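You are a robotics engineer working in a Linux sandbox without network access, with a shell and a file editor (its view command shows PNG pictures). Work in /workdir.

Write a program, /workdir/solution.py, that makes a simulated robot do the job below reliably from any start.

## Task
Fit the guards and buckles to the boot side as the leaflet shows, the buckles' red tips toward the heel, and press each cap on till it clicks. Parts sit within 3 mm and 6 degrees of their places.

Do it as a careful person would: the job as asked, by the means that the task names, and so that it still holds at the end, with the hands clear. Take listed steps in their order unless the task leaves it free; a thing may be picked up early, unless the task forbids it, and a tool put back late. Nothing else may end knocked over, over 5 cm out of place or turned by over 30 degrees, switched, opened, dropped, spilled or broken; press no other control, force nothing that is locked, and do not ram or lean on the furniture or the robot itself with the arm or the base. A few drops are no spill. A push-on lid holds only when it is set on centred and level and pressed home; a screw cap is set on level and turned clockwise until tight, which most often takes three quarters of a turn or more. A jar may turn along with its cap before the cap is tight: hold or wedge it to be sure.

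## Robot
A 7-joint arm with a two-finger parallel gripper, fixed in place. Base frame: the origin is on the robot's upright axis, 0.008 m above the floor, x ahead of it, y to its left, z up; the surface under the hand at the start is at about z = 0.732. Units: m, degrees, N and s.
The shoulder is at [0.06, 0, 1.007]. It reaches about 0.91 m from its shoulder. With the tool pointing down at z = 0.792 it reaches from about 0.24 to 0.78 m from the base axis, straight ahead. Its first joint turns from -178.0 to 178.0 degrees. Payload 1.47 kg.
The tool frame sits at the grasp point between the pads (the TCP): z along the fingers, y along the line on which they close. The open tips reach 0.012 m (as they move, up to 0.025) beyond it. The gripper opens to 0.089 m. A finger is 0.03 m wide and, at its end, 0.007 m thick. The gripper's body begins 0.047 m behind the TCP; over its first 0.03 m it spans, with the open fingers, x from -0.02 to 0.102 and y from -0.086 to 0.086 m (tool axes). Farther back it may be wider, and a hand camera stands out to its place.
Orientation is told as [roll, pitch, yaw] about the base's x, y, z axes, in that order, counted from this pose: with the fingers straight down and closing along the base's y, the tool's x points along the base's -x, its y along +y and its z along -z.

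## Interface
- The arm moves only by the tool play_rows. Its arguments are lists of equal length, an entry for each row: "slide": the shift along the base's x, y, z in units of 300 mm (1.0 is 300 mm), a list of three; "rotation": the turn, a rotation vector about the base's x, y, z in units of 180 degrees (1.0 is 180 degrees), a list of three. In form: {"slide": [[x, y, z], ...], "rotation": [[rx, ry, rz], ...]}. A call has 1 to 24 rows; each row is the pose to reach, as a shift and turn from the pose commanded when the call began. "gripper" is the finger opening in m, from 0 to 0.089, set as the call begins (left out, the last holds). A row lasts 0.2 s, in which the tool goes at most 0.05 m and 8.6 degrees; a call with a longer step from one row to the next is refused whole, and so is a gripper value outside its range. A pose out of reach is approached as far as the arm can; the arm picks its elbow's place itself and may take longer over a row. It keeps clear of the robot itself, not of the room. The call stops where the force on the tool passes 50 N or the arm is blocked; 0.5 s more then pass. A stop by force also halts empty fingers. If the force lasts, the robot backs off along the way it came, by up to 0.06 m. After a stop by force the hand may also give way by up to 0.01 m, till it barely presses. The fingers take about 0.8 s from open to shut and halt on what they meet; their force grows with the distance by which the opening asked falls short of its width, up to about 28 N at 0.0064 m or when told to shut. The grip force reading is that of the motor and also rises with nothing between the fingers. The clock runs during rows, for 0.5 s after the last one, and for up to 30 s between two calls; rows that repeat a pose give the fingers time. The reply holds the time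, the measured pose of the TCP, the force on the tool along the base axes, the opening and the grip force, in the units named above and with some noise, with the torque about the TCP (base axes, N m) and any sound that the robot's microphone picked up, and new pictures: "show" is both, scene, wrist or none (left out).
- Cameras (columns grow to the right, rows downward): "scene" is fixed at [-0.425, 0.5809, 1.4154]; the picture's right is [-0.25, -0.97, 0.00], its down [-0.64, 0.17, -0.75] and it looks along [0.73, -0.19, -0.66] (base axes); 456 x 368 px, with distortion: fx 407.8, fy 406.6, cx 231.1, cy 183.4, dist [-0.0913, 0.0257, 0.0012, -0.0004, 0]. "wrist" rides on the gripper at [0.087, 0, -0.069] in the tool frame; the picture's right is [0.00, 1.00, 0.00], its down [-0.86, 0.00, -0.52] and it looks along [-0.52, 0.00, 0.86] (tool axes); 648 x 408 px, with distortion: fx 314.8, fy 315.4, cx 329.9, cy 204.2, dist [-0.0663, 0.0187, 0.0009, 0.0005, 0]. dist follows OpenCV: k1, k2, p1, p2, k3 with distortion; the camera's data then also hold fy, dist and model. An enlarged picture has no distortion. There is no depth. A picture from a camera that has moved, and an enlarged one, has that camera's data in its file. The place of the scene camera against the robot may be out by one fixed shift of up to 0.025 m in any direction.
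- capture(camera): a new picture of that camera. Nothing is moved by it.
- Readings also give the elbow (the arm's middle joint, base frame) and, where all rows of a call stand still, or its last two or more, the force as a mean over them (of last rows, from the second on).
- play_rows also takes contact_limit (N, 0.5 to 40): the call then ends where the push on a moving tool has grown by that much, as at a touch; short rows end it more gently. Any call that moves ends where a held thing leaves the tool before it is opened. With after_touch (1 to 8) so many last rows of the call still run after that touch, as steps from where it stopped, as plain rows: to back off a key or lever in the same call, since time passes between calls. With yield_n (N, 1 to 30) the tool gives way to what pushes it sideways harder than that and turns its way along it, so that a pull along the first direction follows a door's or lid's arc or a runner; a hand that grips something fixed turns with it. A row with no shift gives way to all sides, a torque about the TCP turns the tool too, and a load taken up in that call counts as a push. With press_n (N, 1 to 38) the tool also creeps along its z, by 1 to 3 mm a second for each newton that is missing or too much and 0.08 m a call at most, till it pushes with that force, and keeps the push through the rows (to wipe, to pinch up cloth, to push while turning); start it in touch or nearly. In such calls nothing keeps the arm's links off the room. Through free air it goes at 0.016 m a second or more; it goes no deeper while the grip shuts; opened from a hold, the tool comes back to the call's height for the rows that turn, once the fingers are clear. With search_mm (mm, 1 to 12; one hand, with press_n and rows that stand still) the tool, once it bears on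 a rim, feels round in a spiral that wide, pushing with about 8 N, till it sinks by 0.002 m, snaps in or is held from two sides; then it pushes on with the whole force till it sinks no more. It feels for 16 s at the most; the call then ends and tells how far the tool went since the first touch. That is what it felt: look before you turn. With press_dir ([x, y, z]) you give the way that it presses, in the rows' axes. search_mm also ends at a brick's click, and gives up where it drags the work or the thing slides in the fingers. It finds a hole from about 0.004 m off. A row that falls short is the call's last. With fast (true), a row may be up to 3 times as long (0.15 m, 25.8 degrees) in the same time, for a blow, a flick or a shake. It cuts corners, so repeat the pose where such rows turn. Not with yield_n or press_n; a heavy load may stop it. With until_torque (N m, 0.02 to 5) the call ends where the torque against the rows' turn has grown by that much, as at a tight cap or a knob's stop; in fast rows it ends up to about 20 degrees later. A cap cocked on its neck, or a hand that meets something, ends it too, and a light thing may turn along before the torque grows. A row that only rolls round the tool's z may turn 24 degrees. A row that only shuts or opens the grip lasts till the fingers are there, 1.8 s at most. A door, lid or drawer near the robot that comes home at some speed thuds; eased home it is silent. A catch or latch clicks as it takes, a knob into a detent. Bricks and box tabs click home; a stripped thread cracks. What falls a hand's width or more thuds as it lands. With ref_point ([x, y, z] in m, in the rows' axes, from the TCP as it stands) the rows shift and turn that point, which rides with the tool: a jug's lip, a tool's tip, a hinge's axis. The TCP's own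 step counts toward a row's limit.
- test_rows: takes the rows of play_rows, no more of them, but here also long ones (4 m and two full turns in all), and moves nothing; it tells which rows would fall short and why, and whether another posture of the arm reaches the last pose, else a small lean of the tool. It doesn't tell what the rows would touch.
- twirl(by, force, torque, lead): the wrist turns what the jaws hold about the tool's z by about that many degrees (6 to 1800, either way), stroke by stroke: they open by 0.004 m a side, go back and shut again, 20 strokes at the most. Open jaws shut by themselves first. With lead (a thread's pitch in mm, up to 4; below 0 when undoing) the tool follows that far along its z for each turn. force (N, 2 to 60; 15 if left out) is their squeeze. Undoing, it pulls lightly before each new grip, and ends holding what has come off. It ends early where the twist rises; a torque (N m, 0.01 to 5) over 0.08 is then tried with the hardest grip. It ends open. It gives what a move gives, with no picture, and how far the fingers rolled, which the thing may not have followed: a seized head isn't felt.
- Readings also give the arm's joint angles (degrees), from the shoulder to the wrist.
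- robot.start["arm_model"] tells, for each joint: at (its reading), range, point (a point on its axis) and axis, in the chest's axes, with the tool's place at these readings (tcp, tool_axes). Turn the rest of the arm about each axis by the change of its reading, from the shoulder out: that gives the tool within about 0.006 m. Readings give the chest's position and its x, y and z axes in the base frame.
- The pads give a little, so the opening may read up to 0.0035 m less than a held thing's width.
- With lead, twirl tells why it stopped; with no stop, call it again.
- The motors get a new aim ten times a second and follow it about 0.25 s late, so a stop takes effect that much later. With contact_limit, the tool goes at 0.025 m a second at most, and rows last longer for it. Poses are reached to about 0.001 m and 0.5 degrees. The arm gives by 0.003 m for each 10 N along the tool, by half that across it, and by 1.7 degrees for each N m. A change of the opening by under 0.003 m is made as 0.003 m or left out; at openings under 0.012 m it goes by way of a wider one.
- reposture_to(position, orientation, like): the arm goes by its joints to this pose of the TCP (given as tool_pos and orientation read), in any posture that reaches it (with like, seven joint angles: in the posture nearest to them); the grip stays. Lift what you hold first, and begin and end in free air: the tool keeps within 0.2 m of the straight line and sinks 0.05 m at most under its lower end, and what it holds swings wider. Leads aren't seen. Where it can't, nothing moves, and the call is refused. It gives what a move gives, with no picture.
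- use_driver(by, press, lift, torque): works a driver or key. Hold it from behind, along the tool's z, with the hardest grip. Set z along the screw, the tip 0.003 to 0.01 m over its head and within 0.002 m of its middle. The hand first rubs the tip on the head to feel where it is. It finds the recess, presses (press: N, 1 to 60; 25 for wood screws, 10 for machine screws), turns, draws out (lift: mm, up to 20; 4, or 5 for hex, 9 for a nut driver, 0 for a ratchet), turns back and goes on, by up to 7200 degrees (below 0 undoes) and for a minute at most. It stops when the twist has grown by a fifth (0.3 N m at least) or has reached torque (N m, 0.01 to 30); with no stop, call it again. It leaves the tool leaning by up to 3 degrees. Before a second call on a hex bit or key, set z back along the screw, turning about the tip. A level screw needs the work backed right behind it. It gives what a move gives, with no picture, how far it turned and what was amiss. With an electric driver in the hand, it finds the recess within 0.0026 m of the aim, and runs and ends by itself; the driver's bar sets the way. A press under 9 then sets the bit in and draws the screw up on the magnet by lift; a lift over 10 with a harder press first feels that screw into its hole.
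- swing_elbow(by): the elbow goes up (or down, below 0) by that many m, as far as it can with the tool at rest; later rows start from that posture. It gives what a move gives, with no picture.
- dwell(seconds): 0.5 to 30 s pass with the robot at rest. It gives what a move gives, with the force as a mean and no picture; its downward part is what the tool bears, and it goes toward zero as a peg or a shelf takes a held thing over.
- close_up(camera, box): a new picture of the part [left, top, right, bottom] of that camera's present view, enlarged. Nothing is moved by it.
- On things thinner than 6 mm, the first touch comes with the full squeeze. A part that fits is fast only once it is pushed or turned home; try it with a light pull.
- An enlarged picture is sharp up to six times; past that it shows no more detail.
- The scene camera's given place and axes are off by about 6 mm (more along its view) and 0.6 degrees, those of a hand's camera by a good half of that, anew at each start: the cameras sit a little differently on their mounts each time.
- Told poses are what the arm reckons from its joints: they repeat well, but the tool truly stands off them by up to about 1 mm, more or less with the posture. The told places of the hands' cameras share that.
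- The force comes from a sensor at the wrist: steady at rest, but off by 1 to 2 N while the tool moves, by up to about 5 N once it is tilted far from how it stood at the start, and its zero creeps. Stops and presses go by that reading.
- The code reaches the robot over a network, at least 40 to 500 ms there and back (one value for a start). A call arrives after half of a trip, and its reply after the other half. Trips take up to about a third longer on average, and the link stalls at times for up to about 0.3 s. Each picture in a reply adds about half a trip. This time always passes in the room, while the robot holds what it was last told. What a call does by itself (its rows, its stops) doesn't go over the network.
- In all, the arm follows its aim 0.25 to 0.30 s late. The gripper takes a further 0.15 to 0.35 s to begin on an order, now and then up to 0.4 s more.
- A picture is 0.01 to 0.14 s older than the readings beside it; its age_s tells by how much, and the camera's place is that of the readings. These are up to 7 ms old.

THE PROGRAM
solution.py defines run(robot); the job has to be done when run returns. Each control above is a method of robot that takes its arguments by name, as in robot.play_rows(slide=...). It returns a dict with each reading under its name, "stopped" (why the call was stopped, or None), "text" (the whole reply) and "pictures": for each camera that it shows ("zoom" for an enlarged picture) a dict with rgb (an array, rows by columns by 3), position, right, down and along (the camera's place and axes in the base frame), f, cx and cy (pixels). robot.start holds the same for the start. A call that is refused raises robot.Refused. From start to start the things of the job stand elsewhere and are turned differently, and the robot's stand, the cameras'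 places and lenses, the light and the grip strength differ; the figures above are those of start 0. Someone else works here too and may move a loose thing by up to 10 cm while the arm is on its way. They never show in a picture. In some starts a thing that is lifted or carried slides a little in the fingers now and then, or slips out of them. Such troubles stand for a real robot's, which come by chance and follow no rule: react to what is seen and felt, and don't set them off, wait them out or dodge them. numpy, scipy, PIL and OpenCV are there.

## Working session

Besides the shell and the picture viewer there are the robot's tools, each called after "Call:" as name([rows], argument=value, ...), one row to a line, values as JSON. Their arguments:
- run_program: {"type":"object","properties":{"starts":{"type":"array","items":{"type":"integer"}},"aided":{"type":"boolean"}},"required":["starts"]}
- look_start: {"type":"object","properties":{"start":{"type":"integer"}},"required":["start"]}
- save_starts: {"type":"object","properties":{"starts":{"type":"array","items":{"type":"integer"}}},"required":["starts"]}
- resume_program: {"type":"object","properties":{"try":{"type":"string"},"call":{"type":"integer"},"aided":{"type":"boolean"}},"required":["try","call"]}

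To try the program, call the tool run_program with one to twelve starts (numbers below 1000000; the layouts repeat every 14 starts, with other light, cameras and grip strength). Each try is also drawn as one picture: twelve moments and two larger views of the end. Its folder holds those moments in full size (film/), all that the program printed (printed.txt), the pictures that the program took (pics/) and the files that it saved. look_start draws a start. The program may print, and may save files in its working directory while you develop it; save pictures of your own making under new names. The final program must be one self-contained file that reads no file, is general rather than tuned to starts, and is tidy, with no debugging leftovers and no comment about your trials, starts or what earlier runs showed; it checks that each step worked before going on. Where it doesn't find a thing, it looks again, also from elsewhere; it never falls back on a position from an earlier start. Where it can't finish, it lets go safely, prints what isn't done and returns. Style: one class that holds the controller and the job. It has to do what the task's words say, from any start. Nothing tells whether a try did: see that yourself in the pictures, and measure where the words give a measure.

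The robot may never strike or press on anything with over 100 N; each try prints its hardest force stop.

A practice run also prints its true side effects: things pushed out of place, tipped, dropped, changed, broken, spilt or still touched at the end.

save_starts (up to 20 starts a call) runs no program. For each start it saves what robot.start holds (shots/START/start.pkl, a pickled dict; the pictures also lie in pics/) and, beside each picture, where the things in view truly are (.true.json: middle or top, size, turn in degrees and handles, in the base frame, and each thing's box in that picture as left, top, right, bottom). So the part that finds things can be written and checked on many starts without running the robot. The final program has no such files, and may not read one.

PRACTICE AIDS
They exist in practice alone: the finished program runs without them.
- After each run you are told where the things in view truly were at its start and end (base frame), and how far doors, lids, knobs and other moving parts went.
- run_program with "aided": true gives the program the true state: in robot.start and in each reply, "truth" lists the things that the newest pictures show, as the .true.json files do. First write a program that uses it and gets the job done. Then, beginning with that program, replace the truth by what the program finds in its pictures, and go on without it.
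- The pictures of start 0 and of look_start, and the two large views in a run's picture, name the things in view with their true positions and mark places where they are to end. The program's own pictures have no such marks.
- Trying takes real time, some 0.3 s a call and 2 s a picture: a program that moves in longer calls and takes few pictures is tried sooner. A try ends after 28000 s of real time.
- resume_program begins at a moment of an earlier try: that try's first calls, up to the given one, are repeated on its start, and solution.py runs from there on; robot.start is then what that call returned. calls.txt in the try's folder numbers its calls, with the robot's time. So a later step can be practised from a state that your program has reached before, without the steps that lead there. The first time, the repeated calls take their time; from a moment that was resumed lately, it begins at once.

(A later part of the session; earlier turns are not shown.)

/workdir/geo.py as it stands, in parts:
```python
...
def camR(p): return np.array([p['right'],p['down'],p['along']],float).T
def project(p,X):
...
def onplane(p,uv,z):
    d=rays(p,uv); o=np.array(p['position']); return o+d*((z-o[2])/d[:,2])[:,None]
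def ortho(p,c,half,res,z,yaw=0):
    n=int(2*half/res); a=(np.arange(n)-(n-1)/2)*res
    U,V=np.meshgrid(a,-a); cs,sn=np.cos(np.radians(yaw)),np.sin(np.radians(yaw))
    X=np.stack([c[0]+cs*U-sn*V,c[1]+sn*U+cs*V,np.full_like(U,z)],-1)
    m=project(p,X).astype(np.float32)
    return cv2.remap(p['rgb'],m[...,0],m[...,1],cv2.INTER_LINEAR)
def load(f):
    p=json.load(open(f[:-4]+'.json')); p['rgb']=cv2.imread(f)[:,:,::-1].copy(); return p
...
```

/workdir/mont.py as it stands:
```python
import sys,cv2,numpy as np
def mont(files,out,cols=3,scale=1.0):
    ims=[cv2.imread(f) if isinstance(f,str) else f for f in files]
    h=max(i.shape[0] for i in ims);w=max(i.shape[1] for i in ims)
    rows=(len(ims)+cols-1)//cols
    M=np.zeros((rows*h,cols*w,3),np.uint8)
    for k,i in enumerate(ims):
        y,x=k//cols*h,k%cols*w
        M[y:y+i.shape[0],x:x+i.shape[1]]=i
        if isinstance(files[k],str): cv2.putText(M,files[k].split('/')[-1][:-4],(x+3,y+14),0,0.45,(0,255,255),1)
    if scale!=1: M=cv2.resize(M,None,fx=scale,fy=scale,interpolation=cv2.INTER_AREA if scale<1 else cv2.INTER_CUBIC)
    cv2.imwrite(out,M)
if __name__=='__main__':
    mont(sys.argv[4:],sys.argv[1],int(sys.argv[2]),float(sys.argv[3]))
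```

View /workdir/tmp/m.png

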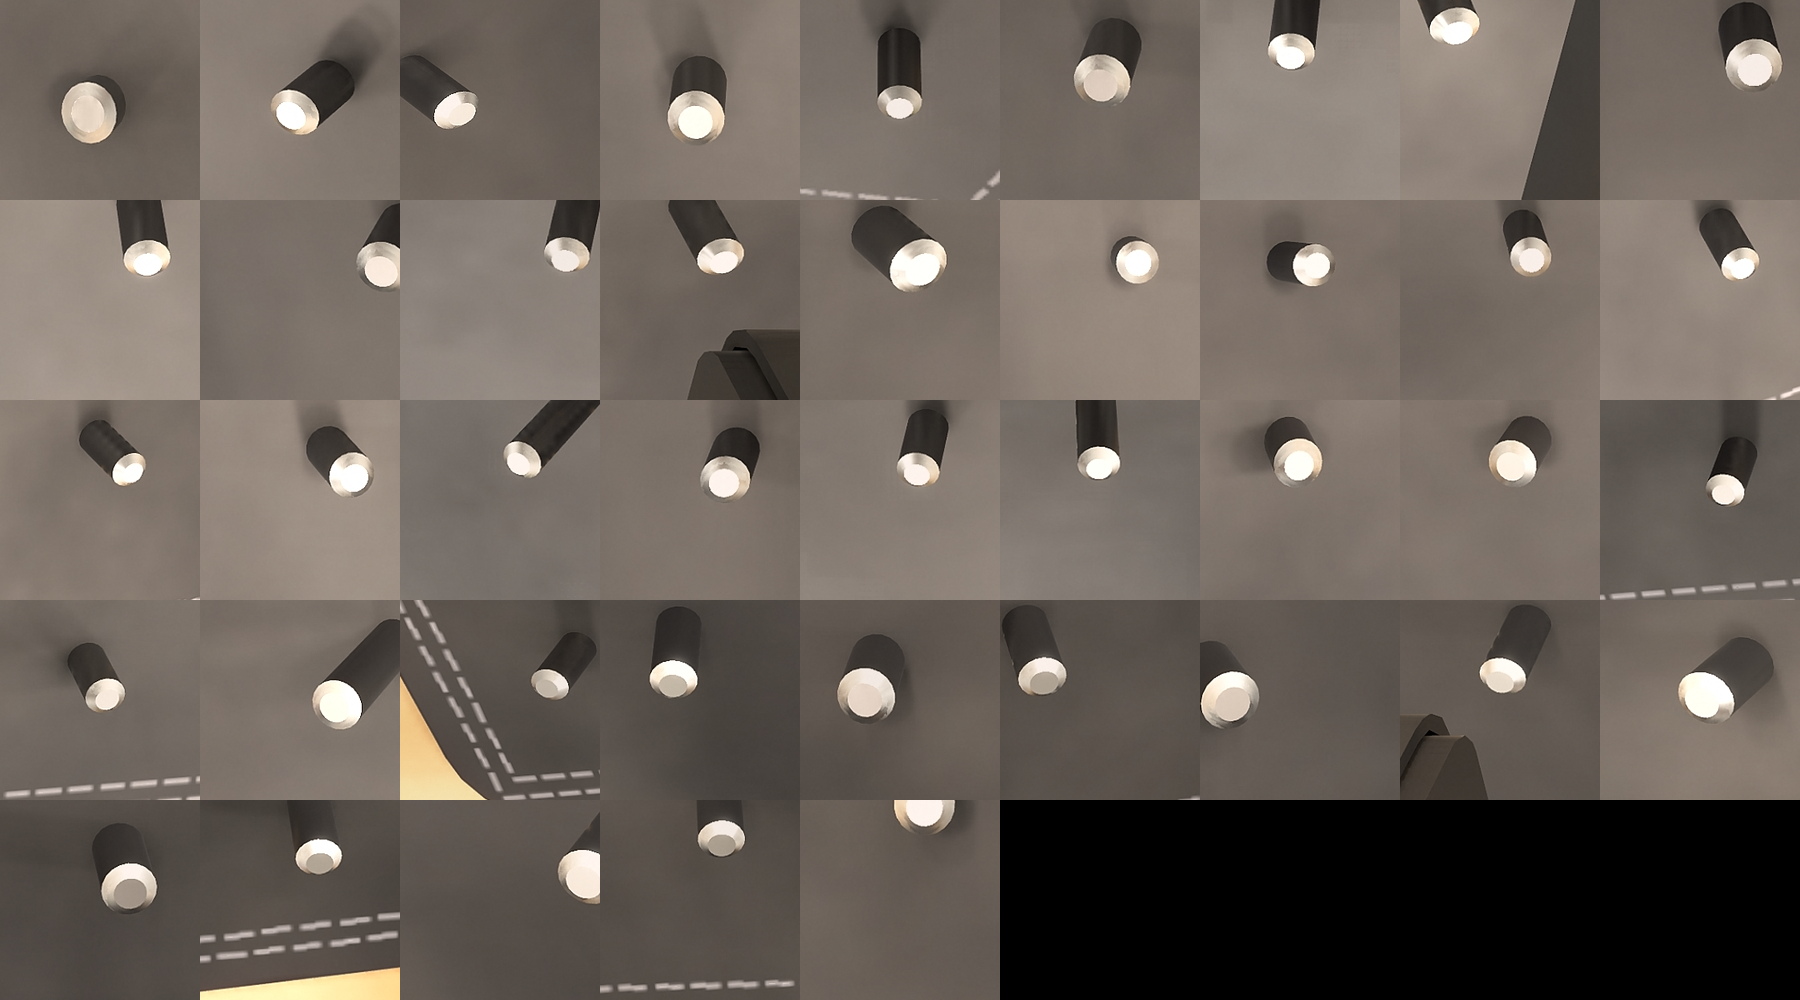

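View /workdir/tmp/m2.png

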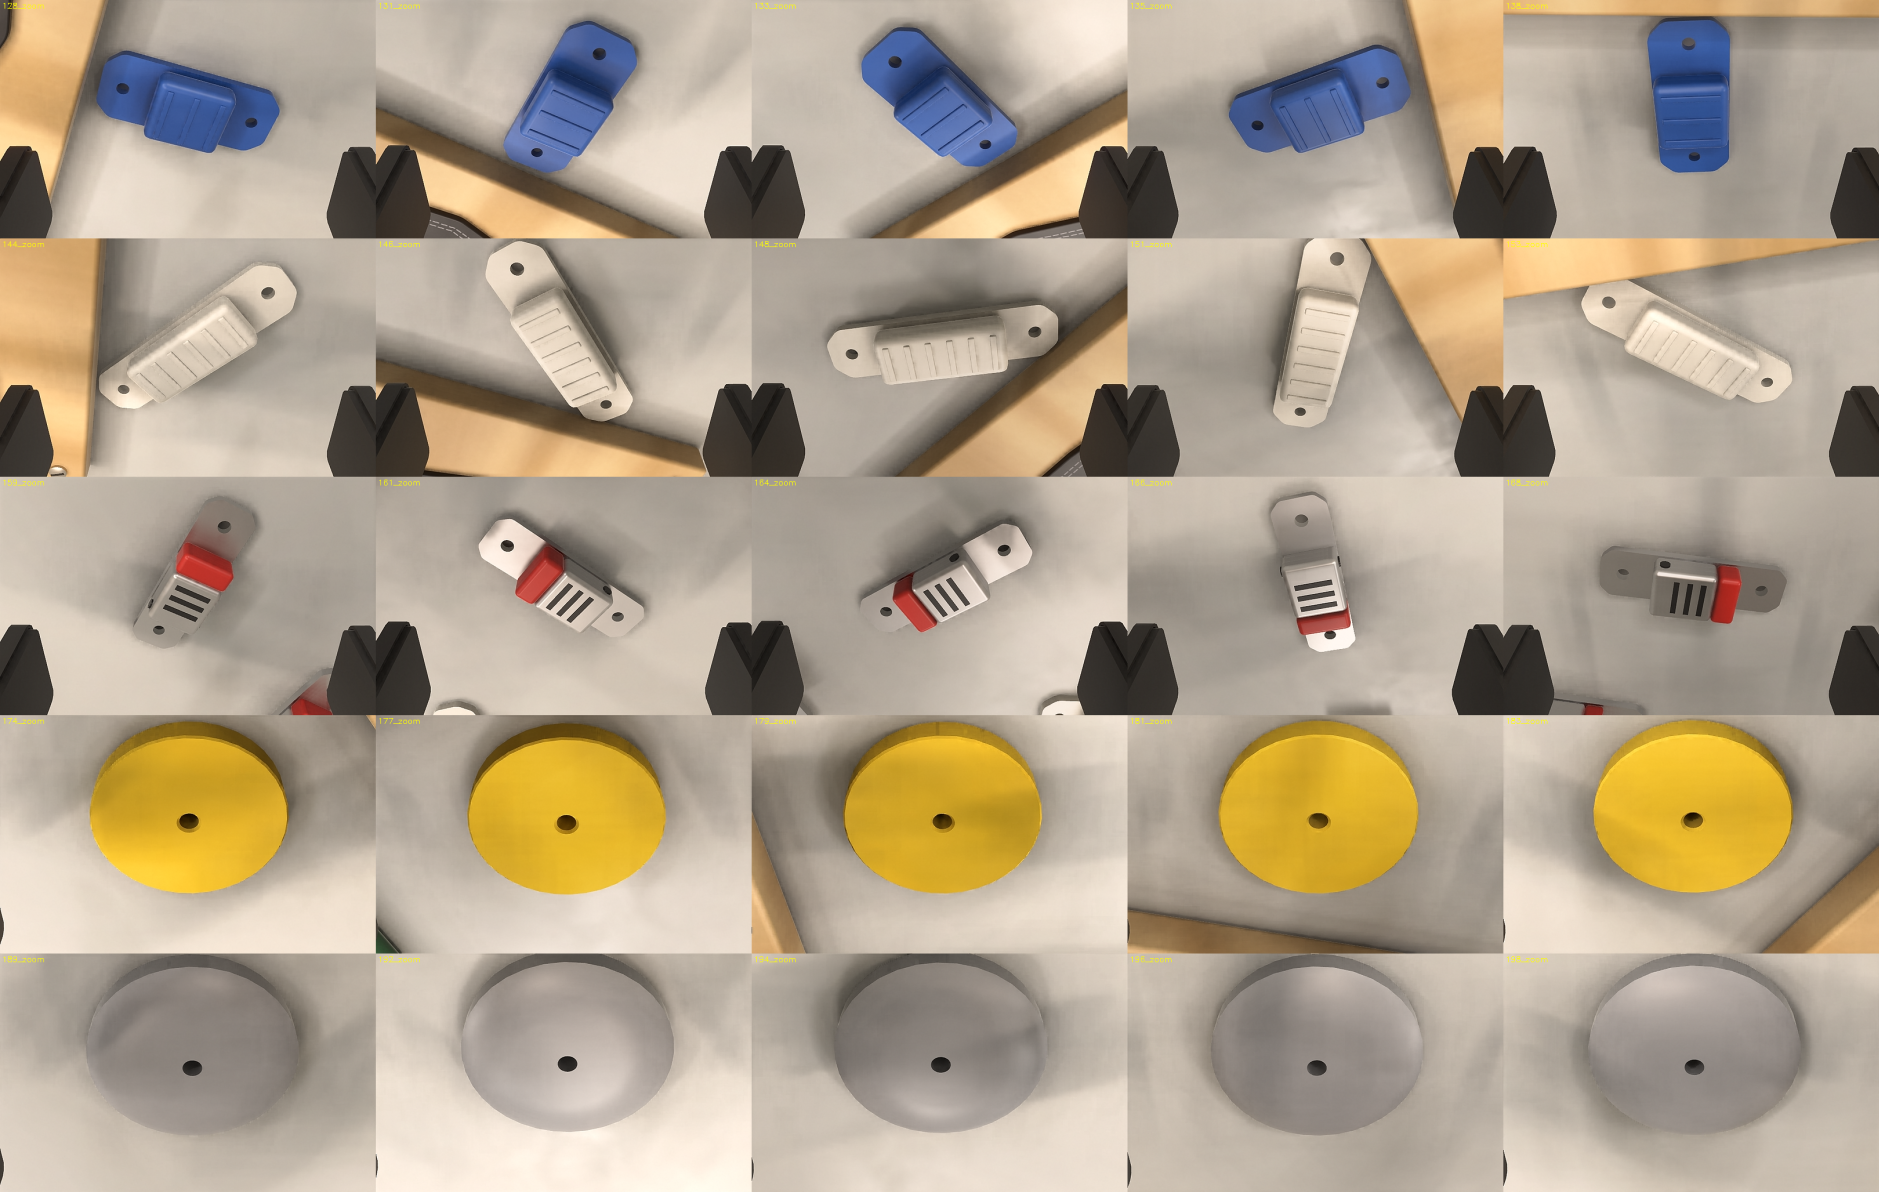

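```bash
cd /workdir; cat > ba.py <<'E'
from geo import *
import glob
from scipy.optimize import least_squares
from scipy.spatial.transform import Rotation as Rot
from scipy.ndimage import map_coordinates
np.set_printoptions(precision=3,suppress=True,linewidth=200)
px=np.array([(194,227),(303,217),(203,322),(312,312),(212,417),(321,406),(292,540),(180,678),(288,667),(488,649),(628,636)])
P=np.c_[0.47+(400-px[:,1])*0.0005,0.11+(400-px[:,0])*0.0005,np.full(11,0.769)]; P[6,2]=0.785
obs=[];vi=-1;fulls=[]
for f in sorted(glob.glob('runs/005_start10/pics/0*.png'))[2:]:
    p=load(f)
    if 'wrist' in f: vi+=1; fulls.append(p); continue
    uv=project(p,P); i=np.argmin(np.hypot(uv[:,0]-324,uv[:,1]-205))
    g=cv2.GaussianBlur(p['rgb'].astype(np.float32).mean(2),(0,0),1.0)
    b=cv2.GaussianBlur(g,(0,0),12)-cv2.GaussianBlur(g,(0,0),25); b[:80]=-99;b[330:]=-99;b[:,:200]=-99;b[:,450:]=-99
    if '045' in f: b[:,:320]=-99
    v,u=np.unravel_index(b.argmax(),b.shape)
    c=onplane(p,[u,v],P[i,2])[0]; r=0.002
    for rad in (10,5,3,2):
        a=np.linspace(0,2*np.pi,60,endpoint=False); N=np.c_[np.cos(a),np.sin(a),0*a]
        vd=np.array(p['position'])-c; vd[2]=0; N=N[N@vd/np.linalg.norm(vd)>-0.5]
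        q=project(p,c+r*N); t=project(p,c+r*N+1e-5*np.cross([0,0,1],N))-q; n=np.c_[-t[:,1],t[:,0]]; n/=np.linalg.norm(n,axis=1)[:,None]
        n*=np.sign(((q-project(p,c))*n).sum(1))[:,None]
        s=np.arange(-rad,rad+.01,0.1); S=q[:,None]+s[None,:,None]*n[:,None]
        I=lambda S:map_coordinates(g,[S[...,1],S[...,0]],order=3)
        G=I(S-0.7*n[:,None])-I(S+0.7*n[:,None]); e=q+s[G.argmax(1)][:,None]*n
        o=least_squares(lambda x:((project(p,np.r_[x[:2],c[2]]+x[2]*N)-e)*n).sum(1),[c[0],c[1],r],loss='cauchy',f_scale=0.5,x_scale=1e-3)
        c[:2]=o.x[:2]; r=o.x[2]
    obs.append((vi,i,p,project(p,c),r/np.linalg.norm(c-p['position'])))
def corr(p,x,e=np.zeros(6)):
    R=camR(p); U,_,Vt=np.linalg.svd(R); R=U@Vt
    q=dict(p); R2=Rot.from_rotvec(e[3:]).as_matrix()@R@Rot.from_rotvec(x[3:6]).as_matrix(); q['position']=np.array(p['position'])+R@x[:3]+e[:3]
    q['right'],q['down'],q['along']=R2.T; return q
def res(x,per=False):
    X=x[6:39].reshape(11,3); E=x[39:].reshape(-1,6)
    r=[project(corr(p,x,E[v] if per else np.zeros(6)),X[i])-uv for v,i,p,uv,_ in obs]
    return np.r_[np.ravel(r)/0.3,(E/np.array([2e-4]*3+[1e-3]*3)).ravel()]
x0=np.r_[np.zeros(6),P.ravel(),np.zeros(6*(vi+1))]
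for per in (False,True):
    o=least_squares(res,x0,x_scale=1e-3,args=(per,))
    print('mount',o.x[:3]*1e3,np.degrees(o.x[3:6]))
    r=o.fun[:2*len(obs)].reshape(-1,2)*0.3
    print('rms px',r.std()); print([(v,i,*np.round(a,1).tolist()) for (v,i,*_),a in zip([(v,int(i)) for v,i,*_ in obs],r)])
X=o.x[6:39].reshape(11,3)
print(o.x[39:].reshape(-1,6)*1e3)
print('radius',np.array([a*np.linalg.norm(X[i]-corr(p,o.x)['position']) for v,i,p,uv,a in obs])*1e3)
d=X[10]-X[7]; a=np.arctan2(d[1],d[0]); print(np.degrees(a),X[6])
print((X-np.r_[X[6,:2],0])@Rot.from_euler('z',a).as_matrix()*1e3)
pickle.dump((o.x,X,a),open('tmp/ba.pkl','wb'))
E
python3 ba.py; grep -h -o '"position[^]]*], "right[^]]*]' runs/005_start10/pics/0{16,18,19,20,21,22,23}*.json
```

```text
mount [-0.288  1.906 -6.905] [-0.169 -0.076 -0.194]
rms px 0.9865698789421047
[(1, 9, 0.1, 3.2), (1, 10, 0.8, 1.8), (1, 5, -0.7, 1.9), (2, 9, -2.4, -1.1), (2, 10, -1.6, -0.4), (4, 7, -0.6, -0.2), (4, 8, -0.2, -0.3), (4, 6, 0.4, -0.3), (5, 2, 0.7, 0.6), (5, 3, -0.0, 0.8), (5, 4, -0.2, 1.1), (5, 5, 0.3, -0.5), (5, 1, 0.3, 0.1), (5, 0, 1.0, 0.2), (6, 4, -0.8, 0.6), (6, 2, -0.5, -0.9), (6, 5, -0.1, -0.2), (7, 5, 0.6, -2.0), (7, 3, 0.9, -1.5), (7, 4, -0.1, -1.6), (8, 6, -0.4, -1.3), (8, 4, 1.3, 0.4), (8, 5, 0.8, 0.6), (9, 6, -0.1, 0.5), (9, 5, -0.4, -0.4), (9, 4, -0.7, -0.7), (10, 8, -0.6, 1.3), (10, 9, -0.6, 0.2), (10, 6, -1.1, 1.4), (10, 7, -0.2, 1.2), (13, 2, 0.3, -0.2), (13, 3, 0.7, -0.4), (13, 4, 1.3, -0.3), (13, 5, 2.8, -0.1), (13, 0, 1.2, -0.3), (13, 1, 0.2, -0.1), (14, 8, -0.9, -0.7), (14, 7, -1.5, -0.7), (14, 6, -1.3, -1.9), (15, 9, 0.5, 0.1), (15, 10, 0.5, -0.0)]
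mount [-0.561  2.296 -7.082] [-0.037  0.005 -0.188]
rms px 0.0746044250012962
[(1, 9, 0.0, 0.1), (1, 10, 0.0, -0.0), (1, 5, -0.0, -0.0), (2, 9, -0.0, -0.0), (2, 10, 0.0, 0.0), (4, 7, -0.0, -0.0), (4, 8, 0.0, 0.0), (4, 6, 0.0, 0.0), (5, 2, 0.1, 0.1), (5, 3, -0.0, -0.1), (5, 4, -0.2, 0.1), (5, 5, 0.1, -0.2), (5, 1, -0.1, -0.0), (5, 0, 0.1, 0.0), (6, 4, 0.0, 0.1), (6, 2, -0.2, -0.1), (6, 5, 0.1, 0.1), (7, 5, 0.1, -0.1), (7, 3, -0.0, 0.1), (7, 4, -0.1, -0.0), (8, 6, 0.0, -0.1), (8, 4, -0.1, -0.1), (8, 5, 0.0, 0.2), (9, 6, 0.1, 0.1), (9, 5, -0.1, 0.0), (9, 4, 0.0, -0.1), (10, 8, -0.1, 0.0), (10, 9, -0.0, 0.0), (10, 6, -0.0, -0.1), (10, 7, 0.1, 0.1), (13, 2, -0.0, 0.0), (13, 3, -0.0, 0.0), (13, 4, -0.2, 0.0), (13, 5, 0.2, -0.0), (13, 0, 0.1, -0.0), (13, 1, -0.0, 0.0), (14, 8, 0.0, -0.1), (14, 7, -0.1, 0.0), (14, 6, 0.0, 0.0), (15, 9, 0.0, -0.0), (15, 10, 0.0, -0.0)]
[[ 0.     0.     0.     0.     0.    -0.   ]
 [ 0.196 -0.117 -0.222 -0.412 -0.258 -0.085]
 [-0.096  0.062  0.064 -0.102  0.295  0.088]
 [-0.     0.    -0.     0.     0.     0.   ]
 [ 0.091  0.081  0.084 -0.028 -0.473  0.15 ]
 [ 0.013 -0.124  0.033  0.838 -0.219 -0.195]
 [-0.041 -0.004 -0.095 -0.237  0.543  1.402]
 [ 0.014  0.076 -0.045  0.218 -0.128  0.125]
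 [-0.016  0.051  0.059 -0.282 -0.351 -0.218]
 [ 0.011  0.028  0.077  0.072  0.373  0.057]
 [-0.005  0.067  0.037  0.133  0.486  0.279]
 [ 0.    -0.    -0.     0.     0.    -0.   ]
 [ 0.     0.     0.    -0.    -0.    -0.   ]
 [-0.143 -0.031  0.143 -0.343  0.626 -0.612]
 [ 0.066 -0.01  -0.098 -0.09  -0.274 -0.598]
 [-0.091 -0.079 -0.037 -0.328  0.286  0.135]]
radius [2.034 2.032 2.014 2.026 2.022 2.025 2.017 2.016 2.026 2.025 2.021 2.018 2.024 2.032 2.024 2.029 2.021 2.02  2.017 2.013 2.01  2.021 2.015 2.021 2.02  2.022 2.015 2.017 2.023 2.024 2.032 2.026 2.026
 2.024 2.022 2.018 2.034 2.03  2.028 2.029 2.032]
-84.53481927566533 [0.399 0.165 0.783]
[[-34.654 165.019 768.803]
 [ 21.396 165.228 768.836]
 [-34.479 116.93  768.756]
 [ 21.599 117.166 768.727]
 [-34.284  68.875 768.633]
 [ 21.729  69.139 768.663]
 [  0.      0.    783.188]
 [-61.725 -64.324 768.486]
 [ -7.709 -64.047 768.422]
 [ 95.375 -64.675 768.337]
 [169.489 -64.324 768.446]]
"position": [0.4991, 0.2579, 0.8901], "right": [1.0, 0.0015, 0.0029]
"position": [0.499, 0.2579, 0.89], "right": [1.0, 0.0016, 0.0031]
"position": [0.4989, 0.2579, 0.8901], "right": [1.0, 0.0015, 0.0031]
"position": [0.4989, 0.2579, 0.8901], "right": [1.0, 0.0014, 0.0031]
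"position": [0.4989, 0.2579, 0.8901], "right": [1.0, 0.0014, 0.0031]
"position": [0.4989, 0.2579, 0.8901], "right": [1.0, 0.0014, 0.003]
"position": [0.4989, 0.2579, 0.8901], "right": [1.0, 0.0014, 0.0031]
```

```bash
cd /workdir; python3 - <<'E'
from geo import *
from mont import mont
from scipy.spatial.transform import Rotation as Rot
x,X,a=pickle.load(open('tmp/ba.pkl','rb'))
def corr(p):
    R=camR(p); q=dict(p); R2=R@Rot.from_rotvec(x[3:6]).as_matrix(); q['position']=np.array(p['position'])+R@x[:3]
    q['right'],q['down'],q['along']=R2.T; return q
yaw=-84.27
p=corr(load('runs/005_start10/pics/010_wrist.png'))
cs,sn=np.cos(np.radians(yaw)),np.sin(np.radians(yaw))
c=X[6,:2]+np.array([cs*0.05-sn*0.05,sn*0.05+cs*0.05])
ims=[ortho(corr(load(f'runs/005_start10/pics/{n}_wrist.png')),c,0.2,0.0005,0.761,yaw) for n in ('001','010','047','049')]
im=np.sort(np.array(ims),0)[2]
m=(im[...,0]<130).astype(np.uint8); m=cv2.morphologyEx(m,cv2.MORPH_CLOSE,np.ones((5,5)))
cn=[k for k in cv2.findContours(m,cv2.RETR_EXTERNAL,cv2.CHAIN_APPROX_NONE)[0] if cv2.pointPolygonTest(k,(300,480),False)>0][0]
ap=cv2.approxPolyDP(cn,1.2,True)[:,0]
print([(round(50+(u-399.5)/2,1),round(50-(v-399.5)/2,1)) for u,v in ap.tolist()])
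def grid(a,res,st):
    a=a[:,:,::-1].copy(); n=a.shape[0]; b=a.copy()
    for k in range(-20,21):
        t=int(round((n-1)/2+k*st/res)); col=(0,0,255) if k==0 else (0,255,0)
        cv2.line(b,(t,0),(t,n),col); cv2.line(b,(0,t),(n,t),col)
    return cv2.addWeighted(a,0.75,b,0.25,0)
o=[]
for f,c,y in (('005_start10/pics/135_zoom',(0.365,0.317),-81),('004_start10/pics/013_zoom',(0.513,0.326),-35),('004_start10/pics/011_zoom',(0.477,0.45),0)):
    o.append(np.hstack([grid(ortho(corr(load('runs/'+f+'.png')),c,0.05,0.0002,z,y),0.0002,0.005)[117:383] for z in (0.746,0.757)]))
o=np.vstack(o); o=np.vstack([o,o[:2]*0])
cv2.imwrite('tmp/m.png',np.hstack([grid(im,0.0005,0.05),o]))
E
```

```text
[(-71.2, 195.2), (-74.8, 191.8), (-76.8, 185.2), (-74.8, 143.2), (-75.2, 136.2), (-72.8, 114.8), (-71.8, 112.8), (-66.8, 77.2), (-63.2, 59.2), (-60.8, 37.2), (-86.2, -31.2), (-83.8, -73.2), (-82.8, -79.2), (-80.8, -82.8), (-77.8, -85.8), (-70.2, -87.8), (111.2, -87.8), (129.8, -88.8), (178.2, -88.8), (184.8, -87.8), (189.2, -85.2), (191.2, -83.2), (192.8, -79.8), (196.8, -60.8), (195.8, -55.8), (193.2, -52.2), (165.8, -29.8), (130.2, -15.2), (124.8, -13.8), (95.8, -1.2), (62.2, 34.2), (58.2, 40.8), (51.8, 98.8), (52.8, 99.8), (53.8, 110.2), (56.2, 121.2), (60.2, 150.8), (61.2, 152.8), (61.8, 159.8), (64.8, 174.8), (64.8, 180.2), (61.2, 186.8), (57.2, 189.2), (52.8, 190.2), (50.2, 189.8), (45.8, 190.8), (-1.2, 193.2), (-1.8, 194.2), (-13.2, 194.2), (-56.8, 197.2), (-66.2, 197.2)]
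```

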